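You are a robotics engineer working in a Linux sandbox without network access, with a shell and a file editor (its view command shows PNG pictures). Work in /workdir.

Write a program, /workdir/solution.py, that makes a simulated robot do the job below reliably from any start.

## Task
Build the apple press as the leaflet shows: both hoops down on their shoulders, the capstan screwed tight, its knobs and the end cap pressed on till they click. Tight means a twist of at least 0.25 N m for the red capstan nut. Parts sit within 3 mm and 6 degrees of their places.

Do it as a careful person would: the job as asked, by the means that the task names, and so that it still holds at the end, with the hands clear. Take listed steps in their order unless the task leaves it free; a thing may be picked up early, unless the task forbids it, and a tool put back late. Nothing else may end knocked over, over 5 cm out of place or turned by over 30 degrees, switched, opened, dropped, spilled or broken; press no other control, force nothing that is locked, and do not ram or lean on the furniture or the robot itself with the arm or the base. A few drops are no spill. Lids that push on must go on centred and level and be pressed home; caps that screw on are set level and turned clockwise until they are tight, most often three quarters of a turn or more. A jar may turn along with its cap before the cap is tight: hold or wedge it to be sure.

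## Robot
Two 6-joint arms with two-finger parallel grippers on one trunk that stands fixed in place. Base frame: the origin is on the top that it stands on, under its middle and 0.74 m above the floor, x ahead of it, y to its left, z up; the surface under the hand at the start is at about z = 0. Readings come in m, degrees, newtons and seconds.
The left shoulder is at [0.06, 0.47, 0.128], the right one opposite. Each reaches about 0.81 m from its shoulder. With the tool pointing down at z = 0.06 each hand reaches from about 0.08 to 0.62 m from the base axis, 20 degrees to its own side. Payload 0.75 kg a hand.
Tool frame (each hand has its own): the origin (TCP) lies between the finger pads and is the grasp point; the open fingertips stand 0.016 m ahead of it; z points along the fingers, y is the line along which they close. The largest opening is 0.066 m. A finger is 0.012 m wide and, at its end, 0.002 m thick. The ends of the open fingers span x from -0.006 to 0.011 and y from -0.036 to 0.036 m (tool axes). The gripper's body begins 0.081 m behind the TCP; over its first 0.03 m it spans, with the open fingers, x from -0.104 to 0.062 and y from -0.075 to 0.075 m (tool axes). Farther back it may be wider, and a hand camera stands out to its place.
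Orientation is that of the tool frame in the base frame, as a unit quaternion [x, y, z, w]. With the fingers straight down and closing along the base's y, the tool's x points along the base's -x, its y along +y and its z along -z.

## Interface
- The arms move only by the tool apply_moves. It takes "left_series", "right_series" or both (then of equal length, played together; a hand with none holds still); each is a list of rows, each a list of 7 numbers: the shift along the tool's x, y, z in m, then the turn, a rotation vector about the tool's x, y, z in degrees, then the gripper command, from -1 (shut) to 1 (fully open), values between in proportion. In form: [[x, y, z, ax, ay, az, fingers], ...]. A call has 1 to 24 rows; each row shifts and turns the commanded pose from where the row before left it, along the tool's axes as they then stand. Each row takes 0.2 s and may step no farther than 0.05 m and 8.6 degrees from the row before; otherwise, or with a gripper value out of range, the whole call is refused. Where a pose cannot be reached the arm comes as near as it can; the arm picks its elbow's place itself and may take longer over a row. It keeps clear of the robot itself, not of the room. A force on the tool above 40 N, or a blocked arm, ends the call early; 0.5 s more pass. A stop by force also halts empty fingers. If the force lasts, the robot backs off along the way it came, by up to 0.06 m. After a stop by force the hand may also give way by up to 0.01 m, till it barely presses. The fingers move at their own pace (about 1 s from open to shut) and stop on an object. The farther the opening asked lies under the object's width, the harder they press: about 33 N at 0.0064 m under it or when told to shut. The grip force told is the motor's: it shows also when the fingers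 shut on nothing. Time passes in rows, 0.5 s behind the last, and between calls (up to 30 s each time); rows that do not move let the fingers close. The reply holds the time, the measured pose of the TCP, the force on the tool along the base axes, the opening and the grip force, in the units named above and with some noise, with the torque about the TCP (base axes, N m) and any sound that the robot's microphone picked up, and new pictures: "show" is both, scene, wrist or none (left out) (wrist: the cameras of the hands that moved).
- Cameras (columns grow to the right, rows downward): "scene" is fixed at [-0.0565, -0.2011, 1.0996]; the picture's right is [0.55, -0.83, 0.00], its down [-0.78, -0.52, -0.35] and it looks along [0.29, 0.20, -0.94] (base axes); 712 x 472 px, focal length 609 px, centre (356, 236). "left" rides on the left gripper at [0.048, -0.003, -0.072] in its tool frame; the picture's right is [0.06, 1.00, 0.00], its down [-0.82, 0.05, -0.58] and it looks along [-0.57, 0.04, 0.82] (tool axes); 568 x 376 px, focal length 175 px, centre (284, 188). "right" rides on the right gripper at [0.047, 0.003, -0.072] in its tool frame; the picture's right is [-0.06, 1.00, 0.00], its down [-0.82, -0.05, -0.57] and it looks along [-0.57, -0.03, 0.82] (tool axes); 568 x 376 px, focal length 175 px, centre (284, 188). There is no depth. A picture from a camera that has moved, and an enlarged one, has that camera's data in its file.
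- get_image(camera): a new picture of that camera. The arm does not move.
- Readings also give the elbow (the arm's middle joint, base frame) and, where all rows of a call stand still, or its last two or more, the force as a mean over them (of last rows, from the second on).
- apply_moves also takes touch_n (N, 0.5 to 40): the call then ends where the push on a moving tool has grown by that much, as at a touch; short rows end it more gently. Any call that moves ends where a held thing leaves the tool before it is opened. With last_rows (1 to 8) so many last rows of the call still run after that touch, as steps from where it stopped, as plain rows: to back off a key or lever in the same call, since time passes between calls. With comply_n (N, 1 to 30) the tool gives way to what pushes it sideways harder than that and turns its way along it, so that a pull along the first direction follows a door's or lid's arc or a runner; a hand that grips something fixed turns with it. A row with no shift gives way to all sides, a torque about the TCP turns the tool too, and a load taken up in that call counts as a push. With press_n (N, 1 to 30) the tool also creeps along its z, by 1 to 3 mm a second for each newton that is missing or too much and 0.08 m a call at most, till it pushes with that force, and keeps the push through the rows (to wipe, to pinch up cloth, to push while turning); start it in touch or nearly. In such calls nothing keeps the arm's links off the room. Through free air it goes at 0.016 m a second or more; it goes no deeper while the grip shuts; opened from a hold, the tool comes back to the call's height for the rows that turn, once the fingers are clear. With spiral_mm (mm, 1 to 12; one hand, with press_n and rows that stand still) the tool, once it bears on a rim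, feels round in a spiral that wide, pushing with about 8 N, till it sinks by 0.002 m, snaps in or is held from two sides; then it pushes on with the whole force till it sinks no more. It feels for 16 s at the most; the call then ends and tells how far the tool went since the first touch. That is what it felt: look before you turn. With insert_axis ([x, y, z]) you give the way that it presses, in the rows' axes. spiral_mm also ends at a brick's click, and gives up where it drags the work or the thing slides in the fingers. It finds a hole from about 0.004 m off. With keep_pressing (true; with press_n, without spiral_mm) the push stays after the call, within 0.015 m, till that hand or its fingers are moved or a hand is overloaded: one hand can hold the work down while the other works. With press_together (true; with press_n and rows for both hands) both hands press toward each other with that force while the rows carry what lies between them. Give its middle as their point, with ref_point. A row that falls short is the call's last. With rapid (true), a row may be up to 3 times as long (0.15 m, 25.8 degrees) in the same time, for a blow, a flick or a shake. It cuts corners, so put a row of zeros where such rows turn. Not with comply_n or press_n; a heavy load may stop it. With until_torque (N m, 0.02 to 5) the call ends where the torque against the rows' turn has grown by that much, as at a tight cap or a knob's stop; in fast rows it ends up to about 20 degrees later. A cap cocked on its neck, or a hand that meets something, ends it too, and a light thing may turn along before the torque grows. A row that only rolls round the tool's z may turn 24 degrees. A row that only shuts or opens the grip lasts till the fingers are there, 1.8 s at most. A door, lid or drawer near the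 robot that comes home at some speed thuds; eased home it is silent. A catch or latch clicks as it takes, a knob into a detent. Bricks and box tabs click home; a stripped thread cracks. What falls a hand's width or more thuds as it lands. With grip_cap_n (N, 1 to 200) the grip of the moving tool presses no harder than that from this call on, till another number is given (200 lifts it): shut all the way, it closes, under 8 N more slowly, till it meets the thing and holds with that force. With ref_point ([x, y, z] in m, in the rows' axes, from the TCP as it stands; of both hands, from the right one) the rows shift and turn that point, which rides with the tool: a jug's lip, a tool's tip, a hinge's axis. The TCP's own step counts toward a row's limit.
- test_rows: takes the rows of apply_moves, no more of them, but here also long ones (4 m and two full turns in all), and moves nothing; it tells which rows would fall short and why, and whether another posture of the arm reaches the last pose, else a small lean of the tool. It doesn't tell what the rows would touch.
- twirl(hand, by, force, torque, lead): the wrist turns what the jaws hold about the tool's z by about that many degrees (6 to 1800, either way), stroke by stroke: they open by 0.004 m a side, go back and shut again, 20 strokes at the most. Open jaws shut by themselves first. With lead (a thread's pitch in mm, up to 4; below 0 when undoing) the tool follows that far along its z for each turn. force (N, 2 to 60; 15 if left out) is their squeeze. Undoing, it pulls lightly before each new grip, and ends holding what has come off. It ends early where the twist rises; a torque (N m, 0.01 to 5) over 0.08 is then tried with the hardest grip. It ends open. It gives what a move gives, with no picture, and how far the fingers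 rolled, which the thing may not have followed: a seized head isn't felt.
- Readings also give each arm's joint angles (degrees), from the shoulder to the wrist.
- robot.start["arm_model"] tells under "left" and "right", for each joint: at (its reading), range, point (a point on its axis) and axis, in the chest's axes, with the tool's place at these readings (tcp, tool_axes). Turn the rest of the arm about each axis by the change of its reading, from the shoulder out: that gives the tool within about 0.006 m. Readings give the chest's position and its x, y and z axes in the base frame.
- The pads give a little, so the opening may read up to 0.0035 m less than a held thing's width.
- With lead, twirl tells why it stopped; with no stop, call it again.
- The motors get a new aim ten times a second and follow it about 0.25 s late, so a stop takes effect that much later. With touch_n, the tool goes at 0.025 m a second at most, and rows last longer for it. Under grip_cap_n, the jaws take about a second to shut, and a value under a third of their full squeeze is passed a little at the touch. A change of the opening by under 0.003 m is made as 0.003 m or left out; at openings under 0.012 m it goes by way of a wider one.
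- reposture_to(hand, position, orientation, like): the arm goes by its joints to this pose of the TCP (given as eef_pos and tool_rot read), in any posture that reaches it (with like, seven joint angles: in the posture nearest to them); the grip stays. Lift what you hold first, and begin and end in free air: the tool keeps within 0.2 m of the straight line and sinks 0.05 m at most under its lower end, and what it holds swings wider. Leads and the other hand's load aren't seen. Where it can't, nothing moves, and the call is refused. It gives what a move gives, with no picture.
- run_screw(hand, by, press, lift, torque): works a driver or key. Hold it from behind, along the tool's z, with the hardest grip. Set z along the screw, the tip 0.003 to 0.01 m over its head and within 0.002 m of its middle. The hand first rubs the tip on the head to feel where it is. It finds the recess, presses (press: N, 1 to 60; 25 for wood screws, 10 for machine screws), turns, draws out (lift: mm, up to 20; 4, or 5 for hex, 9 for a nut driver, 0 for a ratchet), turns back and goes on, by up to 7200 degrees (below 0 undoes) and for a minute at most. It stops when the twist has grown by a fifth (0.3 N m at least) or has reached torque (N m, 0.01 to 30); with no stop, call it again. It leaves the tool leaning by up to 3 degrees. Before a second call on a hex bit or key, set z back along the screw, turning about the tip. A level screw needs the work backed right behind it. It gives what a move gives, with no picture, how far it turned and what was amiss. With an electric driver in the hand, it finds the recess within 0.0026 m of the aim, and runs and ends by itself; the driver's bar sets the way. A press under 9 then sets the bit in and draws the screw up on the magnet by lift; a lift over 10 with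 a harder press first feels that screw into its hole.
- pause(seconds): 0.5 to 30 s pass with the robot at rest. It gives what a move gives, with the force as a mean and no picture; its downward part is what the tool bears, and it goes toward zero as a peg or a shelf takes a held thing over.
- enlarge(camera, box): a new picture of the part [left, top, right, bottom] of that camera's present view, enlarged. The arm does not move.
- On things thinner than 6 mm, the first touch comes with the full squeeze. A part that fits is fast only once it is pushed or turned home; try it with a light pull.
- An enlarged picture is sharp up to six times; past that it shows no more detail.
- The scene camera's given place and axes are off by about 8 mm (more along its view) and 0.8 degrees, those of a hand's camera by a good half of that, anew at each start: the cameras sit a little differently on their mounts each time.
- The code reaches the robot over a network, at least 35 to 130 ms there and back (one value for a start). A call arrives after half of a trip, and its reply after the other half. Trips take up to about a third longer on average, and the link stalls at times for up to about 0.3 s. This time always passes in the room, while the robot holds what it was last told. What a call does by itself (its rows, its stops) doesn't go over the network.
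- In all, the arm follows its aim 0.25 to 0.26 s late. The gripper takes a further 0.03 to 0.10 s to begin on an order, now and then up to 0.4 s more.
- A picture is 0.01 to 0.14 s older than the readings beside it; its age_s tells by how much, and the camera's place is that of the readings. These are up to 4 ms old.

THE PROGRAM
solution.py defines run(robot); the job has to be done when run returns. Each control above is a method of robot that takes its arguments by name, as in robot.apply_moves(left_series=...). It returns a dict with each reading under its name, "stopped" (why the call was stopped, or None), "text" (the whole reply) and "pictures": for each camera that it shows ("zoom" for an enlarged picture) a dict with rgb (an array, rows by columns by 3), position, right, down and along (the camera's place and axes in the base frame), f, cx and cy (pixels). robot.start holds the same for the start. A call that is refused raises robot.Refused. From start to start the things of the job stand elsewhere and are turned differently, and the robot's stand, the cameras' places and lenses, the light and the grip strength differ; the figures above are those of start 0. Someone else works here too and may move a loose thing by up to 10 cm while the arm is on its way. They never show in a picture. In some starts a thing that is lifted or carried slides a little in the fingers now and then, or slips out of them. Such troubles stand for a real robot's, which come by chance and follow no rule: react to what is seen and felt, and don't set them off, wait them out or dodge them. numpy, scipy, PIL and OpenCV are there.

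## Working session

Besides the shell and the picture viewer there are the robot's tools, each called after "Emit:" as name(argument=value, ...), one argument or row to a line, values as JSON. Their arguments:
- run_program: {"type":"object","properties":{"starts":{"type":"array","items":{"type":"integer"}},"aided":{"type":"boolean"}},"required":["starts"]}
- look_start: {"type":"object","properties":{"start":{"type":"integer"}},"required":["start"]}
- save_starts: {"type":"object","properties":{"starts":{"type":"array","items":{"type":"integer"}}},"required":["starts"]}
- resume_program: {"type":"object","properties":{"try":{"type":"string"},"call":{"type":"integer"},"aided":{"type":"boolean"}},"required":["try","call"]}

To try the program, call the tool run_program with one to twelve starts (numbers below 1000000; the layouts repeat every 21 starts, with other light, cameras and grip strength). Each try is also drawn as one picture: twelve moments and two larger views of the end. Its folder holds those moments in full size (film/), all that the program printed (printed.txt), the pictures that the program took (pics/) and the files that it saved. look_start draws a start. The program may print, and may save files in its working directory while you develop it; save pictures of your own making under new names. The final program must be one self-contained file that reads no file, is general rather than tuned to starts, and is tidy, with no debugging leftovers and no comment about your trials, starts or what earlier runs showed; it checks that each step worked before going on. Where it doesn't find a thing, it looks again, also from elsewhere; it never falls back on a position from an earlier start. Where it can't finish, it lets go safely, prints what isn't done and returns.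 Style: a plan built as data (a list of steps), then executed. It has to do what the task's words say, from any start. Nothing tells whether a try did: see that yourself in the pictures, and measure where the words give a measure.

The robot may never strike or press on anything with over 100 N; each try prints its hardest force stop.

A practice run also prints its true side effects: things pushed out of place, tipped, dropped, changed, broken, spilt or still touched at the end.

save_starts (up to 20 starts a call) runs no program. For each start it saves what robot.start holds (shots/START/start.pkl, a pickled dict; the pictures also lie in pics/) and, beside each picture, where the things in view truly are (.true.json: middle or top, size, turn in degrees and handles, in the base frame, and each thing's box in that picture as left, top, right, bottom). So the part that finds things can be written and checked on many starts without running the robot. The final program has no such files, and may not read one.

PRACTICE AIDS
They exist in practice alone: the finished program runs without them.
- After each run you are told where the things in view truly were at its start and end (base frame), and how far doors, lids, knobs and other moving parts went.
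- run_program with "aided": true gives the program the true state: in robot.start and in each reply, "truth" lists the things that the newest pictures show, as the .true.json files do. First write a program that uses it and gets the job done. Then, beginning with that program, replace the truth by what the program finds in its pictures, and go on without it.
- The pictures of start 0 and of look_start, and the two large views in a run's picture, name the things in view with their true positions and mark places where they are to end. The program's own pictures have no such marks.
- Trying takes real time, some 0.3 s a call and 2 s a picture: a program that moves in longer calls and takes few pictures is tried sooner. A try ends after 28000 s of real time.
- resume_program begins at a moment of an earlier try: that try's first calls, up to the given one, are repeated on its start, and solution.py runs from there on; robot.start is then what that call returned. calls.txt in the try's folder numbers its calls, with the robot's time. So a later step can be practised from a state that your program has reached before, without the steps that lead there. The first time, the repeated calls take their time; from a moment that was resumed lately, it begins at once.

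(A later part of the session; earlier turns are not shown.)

View /tmp/m.png

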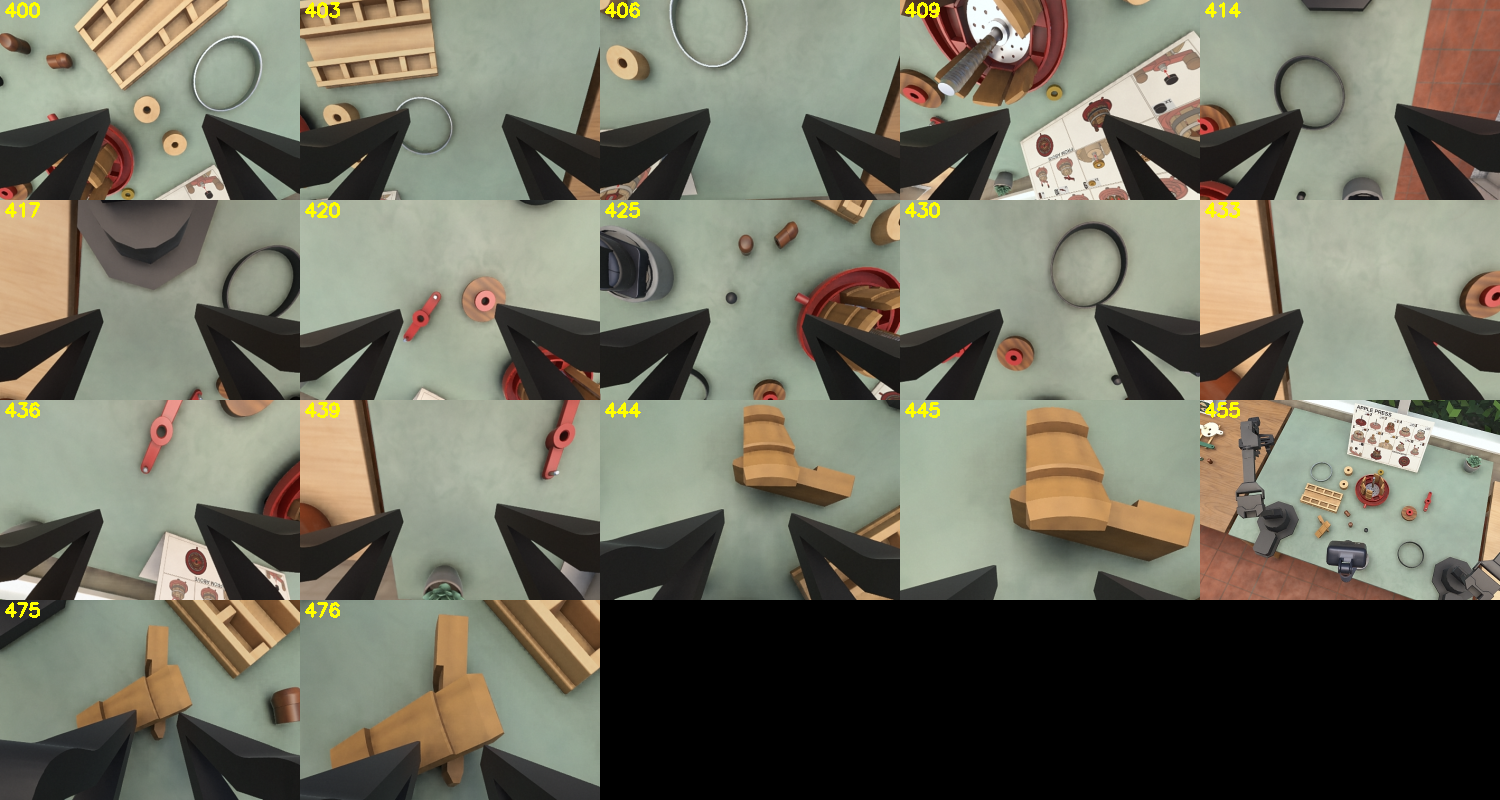

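View /tmp/end.png

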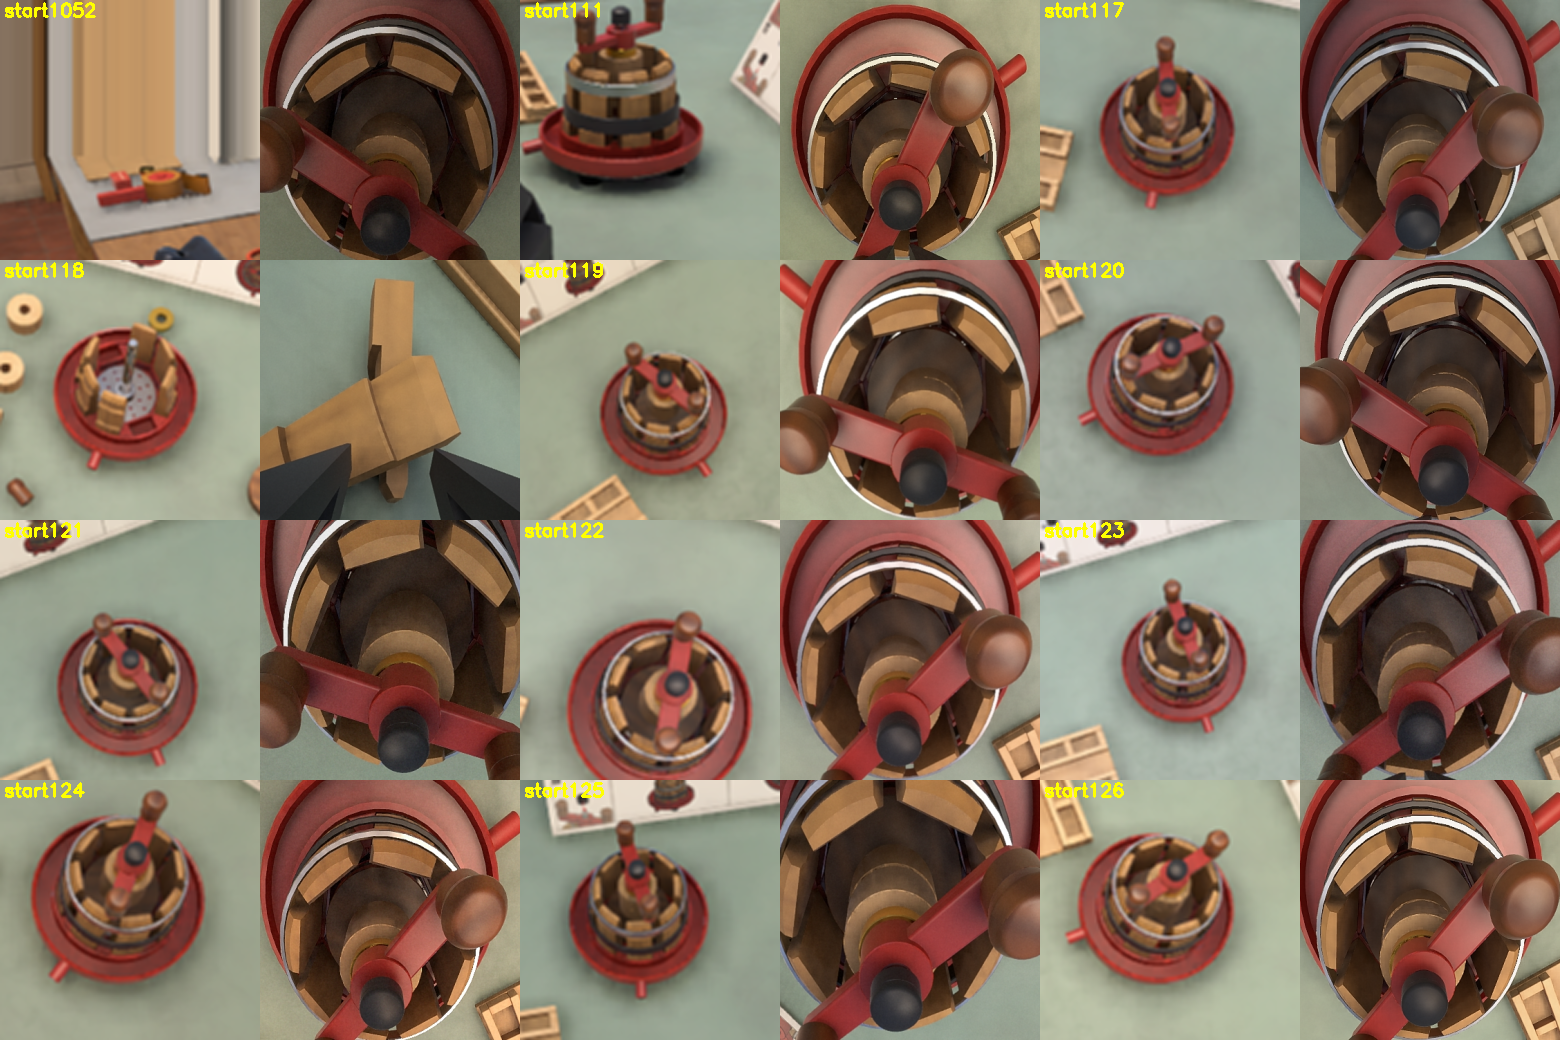

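```bash
cd /workdir && md5sum solution.py old/final_063.py && ls | head -80 && wc -l src/* && sed -n 1,260p src/30_arm.py
```

```text
0c8ac89efcc8087bf3adcc91b48d6456  solution.py
0c8ac89efcc8087bf3adcc91b48d6456  old/final_063.py
build.py
cal.py
cal_cap.py
cal_fing.py
cal_pan.py
cal_parts.py
data
dev.py
ed.py
endm.py
kin_err.py
lint.py
mont.py
o1.txt
o2.txt
off.py
old
pan_cal.pkl
pics
plot.py
prep.py
runs
shots
solution.py
src
st_err.py
st_ex.py
st_gauge.py
st_ins.py
st_light.py
st_near.py
st_off.py
st_open.py
st_sight.py
st_slip.py
st_spin.py
st_turn.py
st_turn2.py
st_tw.py
start0
t1.py
t10.py
t11.py
t12.py
t13.py
t14.py
t15.py
t2.py
t3.py
t4.py
t5.py
t6.py
t7.py
t8.py
t9.py
t_111.py
t_aside.py
t_cal.py
t_cap.py
t_ec.py
t_empty.py
t_find.py
t_fing.py
t_flip.py
t_flip2.py
t_pan.py
t_pan2.py
t_pan3.py
t_pics.py
t_rec.py
t_rev.py
t_up.py
t_up2.py
t_up3.py
t_up4.py
t_ways.py
x
xx.sh
yy.py
    86 src/00_head.py
    77 src/10_mesh.py
   198 src/20_fit.py
   186 src/25_parts.py
   245 src/30_arm.py
   217 src/40_find.py
   109 src/50_space.py
   229 src/55_ways.py
   407 src/60_cell.py
   251 src/70_hands.py
   103 src/72_push.py
    96 src/75_screw.py
   129 src/80_plan.py
  2333 total


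# ---------------------------------------------------------------- arms

WIDEST, EMPTY = 0.066, 0.0007       # openings: the largest, and one at which the fingers hold nothing
UPPER_ARM, FOREARM, HAND = np.array([0.06, 0, 0.3]), 0.3, 0.2
LOWEST = np.radians([-168, -98, 19, -160, 12, -168])
HIGHEST = np.radians([168, 66, 170, 160, 121, 168])
STIFFNESS = np.array([90, 250, 260, 50, 100, 35])     # N m to a radian
USUAL, PARKED = np.radians([0, 15, 75, 0, 80, 0]), np.radians([-25, -22, 101, 0, 101, 0])


class Trouble(Exception):
    """A step didn't work out; it may be tried again."""


def misreading(joints, errors):
    """How far the joints truly stand from their readings."""
    return errors[:6] + errors[15:21] * np.sin(joints) + errors[21:] * np.cos(joints)


class Lag:
    """How far each joint stays behind its aim: by its weight, by friction, and by a rest that holds only nearby."""

    def __init__(self):
        self.sizes = np.radians([[0, 0.22, 0], [-0.92, 0.58, 0], [-0.35, 0.5, 0],
                                 [0.58, 0.19, 0], [-0.26, 0.19, 0], [0, 0.33, 0]])
        self.doubts = np.array([np.diag(np.maximum(0.3 * row, 0.1 * DEG) ** 2) for row in np.abs(self.sizes)])

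    @staticmethod
    def terms(joints, ways):
        weight, rubbing = np.ones(6), np.ones(6)
        weight[1] = (np.sin(joints[1] + 0.2) + np.sin(joints[1] + joints[2])) / 1.17
        weight[3] = np.sin(joints[3]) * np.sin(joints[4]) * np.sin(joints[1] + joints[2])
        rubbing[1] = 0.1 + 0.9 * abs(weight[1])
        return np.c_[weight, ways * rubbing, np.ones(6)]

    def at(self, joints, ways):
        return (self.terms(joints, ways) * self.sizes).sum(1)

    def forget(self, moved):
        kept = np.exp(-moved / (30 * DEG))
        self.sizes[:, 2] *= kept
        self.doubts *= np.outer([1, 1, kept], [1, 1, kept])
        self.doubts[:, 2, 2] += (1.03 - kept ** 2) * (0.15 * DEG) ** 2

    def learn(self, joints, ways, behind, chosen):
        errors = behind - self.at(joints, ways)
        stretched = np.array([0, 0.5, 1, 0, 0.5, 0]) * 0.03 * DEG / np.sin(joints[2] / 2 - 0.1) ** 1.5
        noise = np.array([0.11, 0.11, 0.11, 0.11, 0.11, 0.15]) * DEG + stretched
        for k in np.flatnonzero(chosen & (np.abs(errors) < 1.2 * DEG)):
            terms = self.terms(joints, ways)[k]
            gain = self.doubts[k] @ terms / (terms @ self.doubts[k] @ terms + noise[k] ** 2)
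            self.sizes[k] += gain * errors[k]
            self.doubts[k] -= np.outer(gain, terms @ self.doubts[k])


class Arm:
    """One arm. Joints are those that it reads; poses are true ones, as far as errors is known."""

    def __init__(self, robot, side):
        self.robot, self.side = robot, side
        self.sign = 1 if side == 'right' else -1
        self.shoulder = np.array([0.06, -0.47 * self.sign, 0.128])
        self.errors = np.zeros(27)      # joint offsets, the camera's place on the hand, the base's shift, the joints' waves
        self.nudge = np.eye(4)          # what the last look found to be left of the error
        self.sighted = None             # the joints at that look
        self.load = None                # the thing that it holds, with its pose in the tool's frame
        self.source = None              # the tool's pose at which it took that thing
        self.lag, self.adrift = Lag(), True     # adrift: the motors' aim is only roughly known
        self.fingers = WIDEST
        self.failures = []              # the tool's poses at which the present step went wrong
        self.clicks = 0                 # how many were heard while it moved
        self.read(robot.start)
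        self.aim = self.joints
        first = Picture(robot.start['pictures'][side])
        self.lens, self.gain, self.mount = first, gain_for(first), inv(self.nominal(self.joints)) @ first.told

    @property
    def parked(self):
        return np.abs(self.joints - PARKED).max() < 4 * DEG

    def links(self, joints):
        """The elbow, the wrist and the tool's pose for each row of joint angles."""
        q = np.atleast_2d(joints) * [self.sign, 1, 1, self.sign, 1, self.sign]
        fore = Rotation.from_euler('ZY', np.c_[q[:, 0], q[:, 1] + q[:, 2]])
        elbow = self.shoulder + Rotation.from_euler('ZY', q[:, :2]).apply(UPPER_ARM)
        wrist = elbow + fore.apply(FOREARM * Z)
        tool = np.tile(np.eye(4), (len(q), 1, 1))
        tool[:, :3, :3] = (fore * Rotation.from_euler('ZYZ', q[:, 3:])).as_matrix()
        tool[:, :3, 3] = wrist + HAND * tool[:, :3, 2]
        return elbow, wrist, tool

    def nominal(self, joints):
        tools = self.links(joints)[2]
        return tools if np.ndim(joints) > 1 else tools[0]

    def solve(self, poses):
        """The joint angles for nominal poses; NaN where the arm is too short."""
        reach = poses[..., :3, 3] - HAND * poses[..., :3, 2] - self.shoulder
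        upper, bend = np.linalg.norm(UPPER_ARM), np.arctan2(UPPER_ARM[0], UPPER_ARM[2])
        cosine = ((reach ** 2).sum(-1) - upper ** 2 - FOREARM ** 2) / (2 * upper * FOREARM)
        elbow = np.arccos(np.clip(cosine, -1, 1))
        swing = np.arctan2(reach[..., 1], reach[..., 0])
        lift = (np.arctan2(np.hypot(reach[..., 0], reach[..., 1]), reach[..., 2]) - bend
                - np.arctan2(FOREARM * np.sin(elbow), upper + FOREARM * np.cos(elbow)))
        fore = Rotation.from_euler('ZY', np.stack([swing, lift + elbow + bend], -1)).as_matrix()
        m = np.swapaxes(fore, -1, -2) @ poses[..., :3, :3]
        q = np.stack([swing, lift, elbow + bend, np.arctan2(m[..., 1, 2], m[..., 0, 2]),
                      np.arccos(np.clip(m[..., 2, 2], -1, 1)), np.arctan2(m[..., 2, 1], -m[..., 2, 0])], -1)
        return np.where(cosine[..., None] < 1, q * [self.sign, 1, 1, self.sign, 1, self.sign], np.nan)

    def tool(self, joints=None, errors=None):
        joints, errors = self.joints if joints is None else joints, self.errors if errors is None else errors
        return self.nudge @ shift(*errors[12:15]) @ self.nominal(joints + misreading(joints, errors))

    def camera(self, joints=None, errors=None):
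        errors = self.errors if errors is None else errors
        return self.tool(joints, errors) @ twist(errors[6:12]) @ self.mount

    def joints_for(self, poses):
        true = self.solve(inv(self.nudge @ shift(*self.errors[12:15])) @ poses)
        return true - misreading(true - misreading(true, self.errors), self.errors)

    @staticmethod
    def allows(joints, spare=0.0):
        """Whether the joints lie in their ranges with this much to spare."""
        return ((joints > LOWEST + spare) & (joints < HIGHEST - spare)).all(-1)

    def read(self, reply):
        """Takes in a reply. The joints read coarsely, so the finer reading of the tool's position refines them."""
        self.reply = reply
        self.clicks += any(sound in reply['text'].partition('heard')[2] for sound in ('snap', 'click'))
        joints = np.radians(np.delete(reply[self.side + '_joint angles'], 2))
        places = self.nominal(joints + 1e-5 * np.eye(7, 6))[:, :3, 3]
        slopes = (places[:6] - places[6]) / 1e-5
        off = reply[self.side + '_eef_pos'] - places[6]
        self.joints = joints + slopes @ np.linalg.solve(slopes.T @ slopes + 0.01 * np.eye(3), off)
        self.opening = reply[self.side + '_opening']
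        self.force = np.array(reply.get(self.side + '_mean force', reply[self.side + '_ft_force']))
        self.torque = np.array(reply[self.side + '_ft_torque'])

    def slopes(self, point):
        """How a point of the tool's frame shifts, and how the tool turns, with each joint."""
        poses = self.tool(self.joints + 1e-5 * np.eye(7, 6)) @ shift(*point)
        return np.array([np.r_[(pose - poses[6])[:3, 3], rotvec(pose @ inv(poses[6]))] for pose in poses[:6]]).T / 1e-5

    def rows(self, aims):
        """The rows that take the motors' aim through these joint angles."""
        poses, rows = self.nominal(np.vstack([self.aim, aims])), []
        for a, b in zip(poses, poses[1:]):
            step = six_of(inv(a) @ b)
            count = int(max(np.linalg.norm(step[:3]) / 0.049, np.linalg.norm(step[3:]) / (8.5 * DEG))) + 1
            for k in range(count):
                part = six_of(inv(twist(step * k / count)) @ twist(step * (k + 1) / count))
                rows.append([*np.round(np.r_[part[:3], part[3:] / DEG], 9).tolist(), 2 * self.fingers / WIDEST - 1])
        return rows

    def send(self, aims, **options):
        """Takes the motors' aim through these joint angles; returns why it stopped, if it did."""
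        rows = self.rows(aims)
        for first in range(0, len(rows), 24):
            self.read(self.robot.apply_moves(**{self.side + '_series': rows[first:first + 24]}, **options))
            stopped = self.reply['stopped']
            slipped = self.load and ('left the tool' in (stopped or '') or self.opening < EMPTY)
            if stopped or slipped or 'out of reach' in self.reply['text']:
                self.aim, self.adrift = self.joints + self.lag.at(self.joints, 0), True
                if slipped:
                    lost, self.load = self.load, None
                    raise Trouble(f'the {lost.kind.name} slipped out of the fingers')
                if not stopped:
                    raise Trouble('a place is out of reach')
                return stopped
        self.aim = aims[-1]
        return None

    def anchor(self):
        """Gives the motors a known aim again: where the arm stands or, if it is stretched, a little nearer."""
        self.lag.forget(np.pi)
        pose = self.nominal(self.joints + self.lag.at(self.joints, 0))
        inward = unit(self.shoulder - pose[:3, 3])
        aims = self.solve(np.array([shift(*nearer * inward) @ pose for nearer in np.arange(0, 6 * MM, MM)]))
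        aim = np.clip(aims[np.argmax(aims[:, 2] > LOWEST[2])], LOWEST - 3 * DEG, HIGHEST + 3 * DEG)
        pose = self.nominal(aim)
        try:
            self.read(self.robot.reposture_to(hand=self.side, position=pose[:3, 3].tolist(),
                                              orientation=Rotation.from_matrix(pose[:3, :3]).as_quat().tolist(),
                                              like=np.insert(aim / DEG, 2, 0).tolist()))
        except self.robot.Refused:
            return
        self.aim, self.adrift = aim, bool(self.reply['stopped'])

    def follow(self, path, free=True, **options):
        """Moves through these joint angles, aiming ahead of each joint by its lag.

        In free air the aim then goes back to where friction holds the joints still, and the lag is learnt.
        """
        if free:
            if self.adrift:
                self.anchor()
            self.lag.forget(np.abs(path[-1] - self.joints).max())
        start, ways, runs, aims = self.joints, np.zeros(6), np.zeros(6), []
        for before, joints in zip([start, *path], path):
            step = joints - before
            ways, runs = np.clip(ways + step / (0.04 * DEG), -1, 1), step + runs * (runs * step >= 0)
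            aims.append(joints + self.lag.at(joints, ways))
        rest = [aims[-1], aims[-1], path[-1] + self.lag.at(path[-1], 0)] if free else []
        stopped = self.send(aims + rest, **options)
        if free and not stopped:
            direct = np.abs(runs - (path[-1] - start)) < 1e-6
            self.lag.learn(self.joints, ways, aims[-1] - self.joints, np.abs(runs) > np.where(direct, 0.08, 0.8) * DEG)
            self.adrift = np.linalg.norm(self.miss(self.tool(path[-1]))) > 0.004
        return stopped

    def move(self, pose, step=0.012, **options):
        """Takes the tool along a straight line; returns why it stopped, if it did."""
        start = self.tool()
        way = six_of(inv(start) @ pose)
        count = int(max(np.linalg.norm(way[:3]) / step, np.linalg.norm(way[3:]) / (4 * DEG))) + 1
        path = self.joints_for(np.array([start @ twist(way * (k + 1) / count) for k in range(count)]))
        if not self.allows(path, -4 * DEG).all() or np.abs(np.diff([self.joints, *path], axis=0)).max() > 25 * DEG:
            raise Trouble('a place is out of reach')
        return self.follow(path, **options)

    def inch(self, point, offset):
        """Shifts a point of the tool's frame a little sideways by the two joints that do it best."""
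        slopes = self.slopes(point)[:2]
        pair = max(([0, 3], [0, 4], [3, 4]), key=lambda pair: abs(np.linalg.det(slopes[:, pair])))
        step = np.zeros(6)
        step[pair] = np.linalg.solve(slopes[:, pair], offset[:2])
        self.follow([self.joints + step * (np.abs(step) * np.linalg.norm(slopes, axis=0) > 0.25 * MM)])

    def lean(self, point, force, torque=(0, 0, 0), rows=4):
        """Aims the motors so that a point of the tool's frame pushes and twists that hard where it now stands."""
        offset = np.r_[force, torque] @ self.slopes(point) / STIFFNESS
        aim = self.joints + offset + self.lag.at(self.joints, np.clip(offset / (0.5 * DEG), -1, 1))
        return self.send([*np.linspace(self.aim, aim, rows + 1)[1:], aim, aim])

    def miss(self, pose, point=PAD):
        """How far a point of the tool's frame is from where this pose would have it."""
        return carry(pose, point) - carry(self.tool(), point)

    def grip(self, opening):
        self.fingers = float(np.clip(opening, 0, WIDEST))
        self.send([self.aim])
```

```bash
cd /workdir; ls -d tries/063* 2>/dev/null | head -20; ls -d */063* 2>/dev/null | head
```

```text
runs/063_start1052
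runs/063_start111
runs/063_start117
runs/063_start118
runs/063_start119
runs/063_start120
runs/063_start121
runs/063_start122
runs/063_start123
runs/063_start124
```

```bash
cd /workdir && cat src/70_hands.py
```

```text
# ---------------------------------------------------------------- taking and putting down

DOWN = -Z
STAVES_TOP = SOLE * MM + STAVE.height


def creep(arm, pose, **options):
    """Goes slowly to a pose unless it meets something hard; gives the distance that is left."""
    arm.move(pose, 0.005, touch_n=20, **options)
    return np.linalg.norm(arm.miss(pose))


def settle(arm, pose, tolerance=0.0012, point=PAD, tries=4):
    """Goes to a pose in free air, and again as long as the arm comes to rest too far from it."""
    for _ in range(tries):
        if np.linalg.norm(arm.miss(pose, point)) > tolerance and arm.move(pose):
            raise Trouble('the hand met something')


def close_on(arm, thing, grasp):
    """Takes the open fingers from where they look at a thing to its grasp, and shuts them."""
    pose = thing.pose @ grasp.pose
    settle(arm, pose @ shift(z=-0.6 * HOVER), 0.0025, tries=2)
    for enough in (0.0018, 0.0022, 0.003, 0.004):
        if not enough < creep(arm, pose) < 0.007:
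            break
    if arm.miss(pose) @ pose[:3, 2] > 0.004 or np.linalg.norm(arm.miss(pose)) > 0.006:
        raise Trouble(f'the fingers did not get round the {thing.kind.name}')
    arm.grip(0)
    if not -0.005 < arm.opening - grasp.width < 0.003:
        arm.grip(grasp.width + APPROACH)
        raise Trouble(f'the fingers missed the {thing.kind.name}')


def draw_back(arm, way=None):
    """Draws the hand back along its fingers or else this way; it leans towards the shoulder if the arm is short."""
    tool = arm.tool()
    way, axis = -tool[:3, 2] if way is None else way, unit(np.cross(Z, arm.shoulder - tool[:3, 3]))
    poses = np.array([shift(*back * way) @ about(carry(tool, PAD), turn(lean * DEG * axis)) @ tool
                      for back in (HOVER, 0.6 * HOVER) for lean in (0, 3, 6, 10, 15, 20)])
    joints = arm.joints_for(poses)
    allowed = arm.allows(joints, -3 * DEG)
    if allowed.any():
        arm.move(poses[np.argmax(allowed * (1 + (joints[:, 2] > 31 * DEG)))], 0.009)


def let_go(arm, wider=RELEASE):
    arm.grip(arm.opening + wider + 0.001)
    arm.load = None
    draw_back(arm)


def take(cell, arm, thing, grasp):
    """Grasps a loose thing and lifts it; tells whether it lay as the grasp was planned for."""
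    planned = thing.pose
    arm.fingers = min(grasp.width + APPROACH, WIDEST)
    cell.travel(arm, planned @ grasp.pose @ shift(z=-HOVER))
    for _ in range(2):
        cell.review(cell.shoot(arm), 0.3)
        if thing not in cell.loose or np.linalg.norm(thing.pose[:3, 3] - planned[:3, 3]) > 0.02:
            return False
        picture = cell.shoot(arm, thing.points, 12)
        if not thing.upright and cell.reconsider(picture, thing):
            return False
        if cell.sight(arm, picture, thing) > DOUBTFUL:
            break
    else:
        cell.loose.remove(thing)
        cell.review(cell.shoot(arm), 0.3)
        return False
    if thing.kind.turns == 24 and thing.upright:
        thing.pose = frame(planned[:3, :3], thing.pose[:3, 3])
    close_on(arm, thing, grasp)
    held = inv(arm.tool()) @ thing.pose
    held[1, 3] -= (held @ grasp.pose)[1, 3]
    cell.loose.remove(thing)
    arm.load, arm.source = Thing(thing.kind, held), arm.tool()
    if arm.move(shift(z=LIFT) @ arm.tool(), 0.007):
        raise Trouble(f'the {thing.kind.name} did not come up')
    return True


def held(arm):
    """The grasp as it turned out."""
    return Grasp(inv(arm.load.pose), arm.opening + 0.001)


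def plan_pick(cell, kind, seat):
    """The journey to the seat and its first grasp; standing parts come first, and a tight squeeze last."""
    for afresh in (False, True):
        if afresh:
            cell.take_stock(cell.survey(), kind)
        parts = [thing for thing in cell.loose if thing.kind is kind]
        standing = [thing for thing in parts if thing.upright]
        for some, brush in ((standing, 0), (parts * (parts != standing), 0), (parts, 0.003), (parts, 0.007)):
            if some:
                journey = Journey(Ways(cell.things(), brush), cell.arms, some, seat)
                pick = journey.first_pick()
                if pick.cost < np.inf:
                    return journey, pick
    raise Trouble(f'no {kind.name} was found that a hand can bring')


def fetch(cell, kind, seat):
    """Takes whichever part of this kind has the easiest way to the seat, anew if need be; gives the arm that holds it."""
    stops = 0
    for _ in range(8):
        journey, pick = plan_pick(cell, kind, seat)
        (arm, grasp), pick.thing.pose = pick.hold, pick.pose
        if take(cell, arm, pick.thing, grasp):
            cell.gauge(arm, cell.shoot(arm, load_points(arm), 12), (1.5, 4))
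            journey.ways = Ways(cell.things())
            cost = journey.ways.put(arm, seat, kind, held(arm)).cost + grasp.penalty - RELAY * stops
            stop = journey.stop(arm, held(arm), cell.bench) if cost > RELAY + journey.direct.min() else Choice()
            if cost < stop.cost + RELAY:
                return arm
            if stop.seat is None:
                raise Trouble(f'the {kind.name} lies badly in the hand')
            Placing(cell, arm, stop.seat).set_down()
            stops += 1
        else:
            arm.failures.append(arm.tool())
    raise Trouble(f'no hand got a good hold on the {kind.name}')


def put_aside(cell, arm):
    """Stands the held part on the roomiest spot of the bench that the hand can bring it to, or else where it came from."""
    ways, kind = Ways(cell.things()), arm.load.kind
    stops, costs = bench_stops(cell.things(), kind)

    def finish(index):
        seat = Seat(cell.bench, stops[index] @ kind.twins, 0, clear=0.02)
        return Choice(costs[index] + ways.put(arm, seat, kind, held(arm)).cost, seat=seat)

    choice = cheapest(costs + bench_strains(arm, kind, held(arm), stops), finish)
    if choice.seat:
        with contextlib.suppress(Trouble):
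            Placing(cell, arm, choice.seat).set_down()
    if arm.load:
        cell.travel(arm, shift(z=LIFT) @ arm.source)
        creep(arm, arm.source, free=False)
        let_go(arm)


def load_points(arm):
    return carry(arm.tool() @ arm.load.pose, arm.load.kind.mesh.points)


class Placing:
    """Takes the part that a hand holds to its seat."""

    def __init__(self, cell, arm, seat):
        self.cell, self.arm, self.seat, self.kind = cell, arm, seat, arm.load.kind
        self.choice = Ways(cell.things()).put(arm, seat, self.kind, held(arm))
        if self.choice.pose is None:
            raise Trouble(f'the {self.kind.name} lies badly in the hand')
        self.foot = self.kind.mesh.middle * [1, 1, 0]

    @property
    def place(self):
        return self.seat.base.pose @ self.choice.pose

    @property
    def point(self):
        """The middle of the part's foot in the tool's frame."""
        return carry(self.arm.load.pose, self.foot)

    def tool_at(self, height, x=0.0, y=0.0):
        return self.place @ shift(x, y, height) @ inv(self.arm.load.pose)

    def offset(self):
        """Where the part's foot is, seen from its place."""
        return carry(inv(self.place) @ self.arm.tool(), self.point) - self.foot

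    def look(self, slack, grip_slacks):
        """Measures the held part and the base that it goes on in one picture."""
        cell, arm, base = self.cell, self.arm, self.seat.base
        picture = cell.shoot(arm, np.vstack([load_points(arm), base.points]), 4)
        if cell.gauge(arm, picture, grip_slacks) < DOUBTFUL / 2:
            raise Trouble(f'the {self.kind.name} does not show in the hand')
        if cell.sight(arm, picture, base, slack) < DOUBTFUL:
            raise Trouble(f'the {base.kind.name} does not show where it was')

    def line_up(self, height, tolerance, x=0.0, y=0.0):
        """Brings the foot to this height over its place."""
        arm, goal = self.arm, self.tool_at(height, x, y)
        for attempt in range(5):
            off = arm.miss(goal, self.point)
            if attempt == 0 or abs(off[2]) > 0.0012 + tolerance or np.hypot(*off[:2]) > 0.004:
                if arm.move(goal, 0.008):
                    raise Trouble(f'the {self.kind.name} met something on its way')
            elif np.hypot(*off[:2]) > tolerance:
                arm.inch(self.point, off)

    def present(self):
        """Brings the part by way of its door to just above the seat's mouth."""
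        x, y, z = self.choice.door
        self.cell.travel(self.arm, self.tool_at(self.seat.entry + z, x, y))
        self.look(0.006, (0.5, 2))
        if any(self.choice.door):
            self.line_up(self.seat.entry + z, 0.004, x, y)
        self.line_up(self.seat.entry, 0.002)

    def feel_in(self, aside):
        """Sets the part lightly on the mouth, this far aside, feels round and presses a little; tells whether it is in."""
        arm, mouth = self.arm, self.seat.mouth
        self.line_up(mouth + 0.0035, 0.0006, aside.real, aside.imag)
        touch = self.tool_at(mouth - 0.0025, aside.real, aside.imag)
        arm.move(shift(*arm.miss(touch, self.point) * [0.3, 0.3, 1]) @ arm.tool(), 0.003, free=False)
        shares = np.linspace(0, 1, 22)[1:]
        spiral = aside + np.r_[0.003 * np.minimum(1.3 * shares, 8 * (1 - shares)) * np.exp(17j * shares), 0, 0]
        depths = np.r_[0.002 + 0.0035 * shares, 0.0075, 0.0095]
        poses = np.array([self.tool_at(mouth - depth, spot.real, spot.imag) for depth, spot in zip(depths, spiral)])
        arm.follow(arm.joints_for(poses), free=False)
        return self.offset()[2] < mouth - 0.0058

    def insert(self):
        """Puts the part in, and lowers it as far as the hand has room."""
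        for attempt, aside in enumerate([0j, 0j, *(0.0025 * np.exp(2.5j * np.arange(5)))]):
            if attempt % 4 == 0:
                self.present()
            self.look(0.003, (0.1, 1.5))
            if self.feel_in(aside):
                break
            self.arm.move(shift(z=self.seat.entry - self.offset()[2]) @ self.arm.tool(), 0.005)
        else:
            raise Trouble(f'the {self.kind.name} did not go in')
        if self.offset()[2] > self.choice.drop + 0.003:
            creep(self.arm, self.tool_at(self.choice.drop + 0.001), free=False)

    def drape(self):
        """Lowers a hoop round the staves, step by step, till it has passed the last ledge above its shoulders."""
        self.present()
        for height, tolerance in ((STAVES_TOP + 0.007 - self.place[2, 3], 0.0015), (self.seat.drop + 0.012, 0.0008)):
            self.look(0.003, (0.3, 1.5))
            self.line_up(height, tolerance)
        self.look(0.003, (0.3, 1.5))
        self.arm.move(self.tool_at(self.seat.drop), 0.002, free=False)

    def set_down(self):
        """Stands the part on the bench."""
        cell, arm = self.cell, self.arm
        cell.travel(arm, shift(z=self.seat.entry) @ self.tool_at(0))
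        cell.gauge(arm, cell.shoot(arm, load_points(arm), 12))
        settle(arm, shift(z=0.008) @ self.tool_at(0), 0.002, tries=2)
        creep(arm, shift(z=-0.003) @ self.tool_at(0), free=False)
        off = carry(arm.tool() @ arm.load.pose, self.foot) - carry(self.place, self.foot)
        let_go(arm)
        cell.loose.append(Thing(self.kind, shift(*off[:2]) @ self.place))
```

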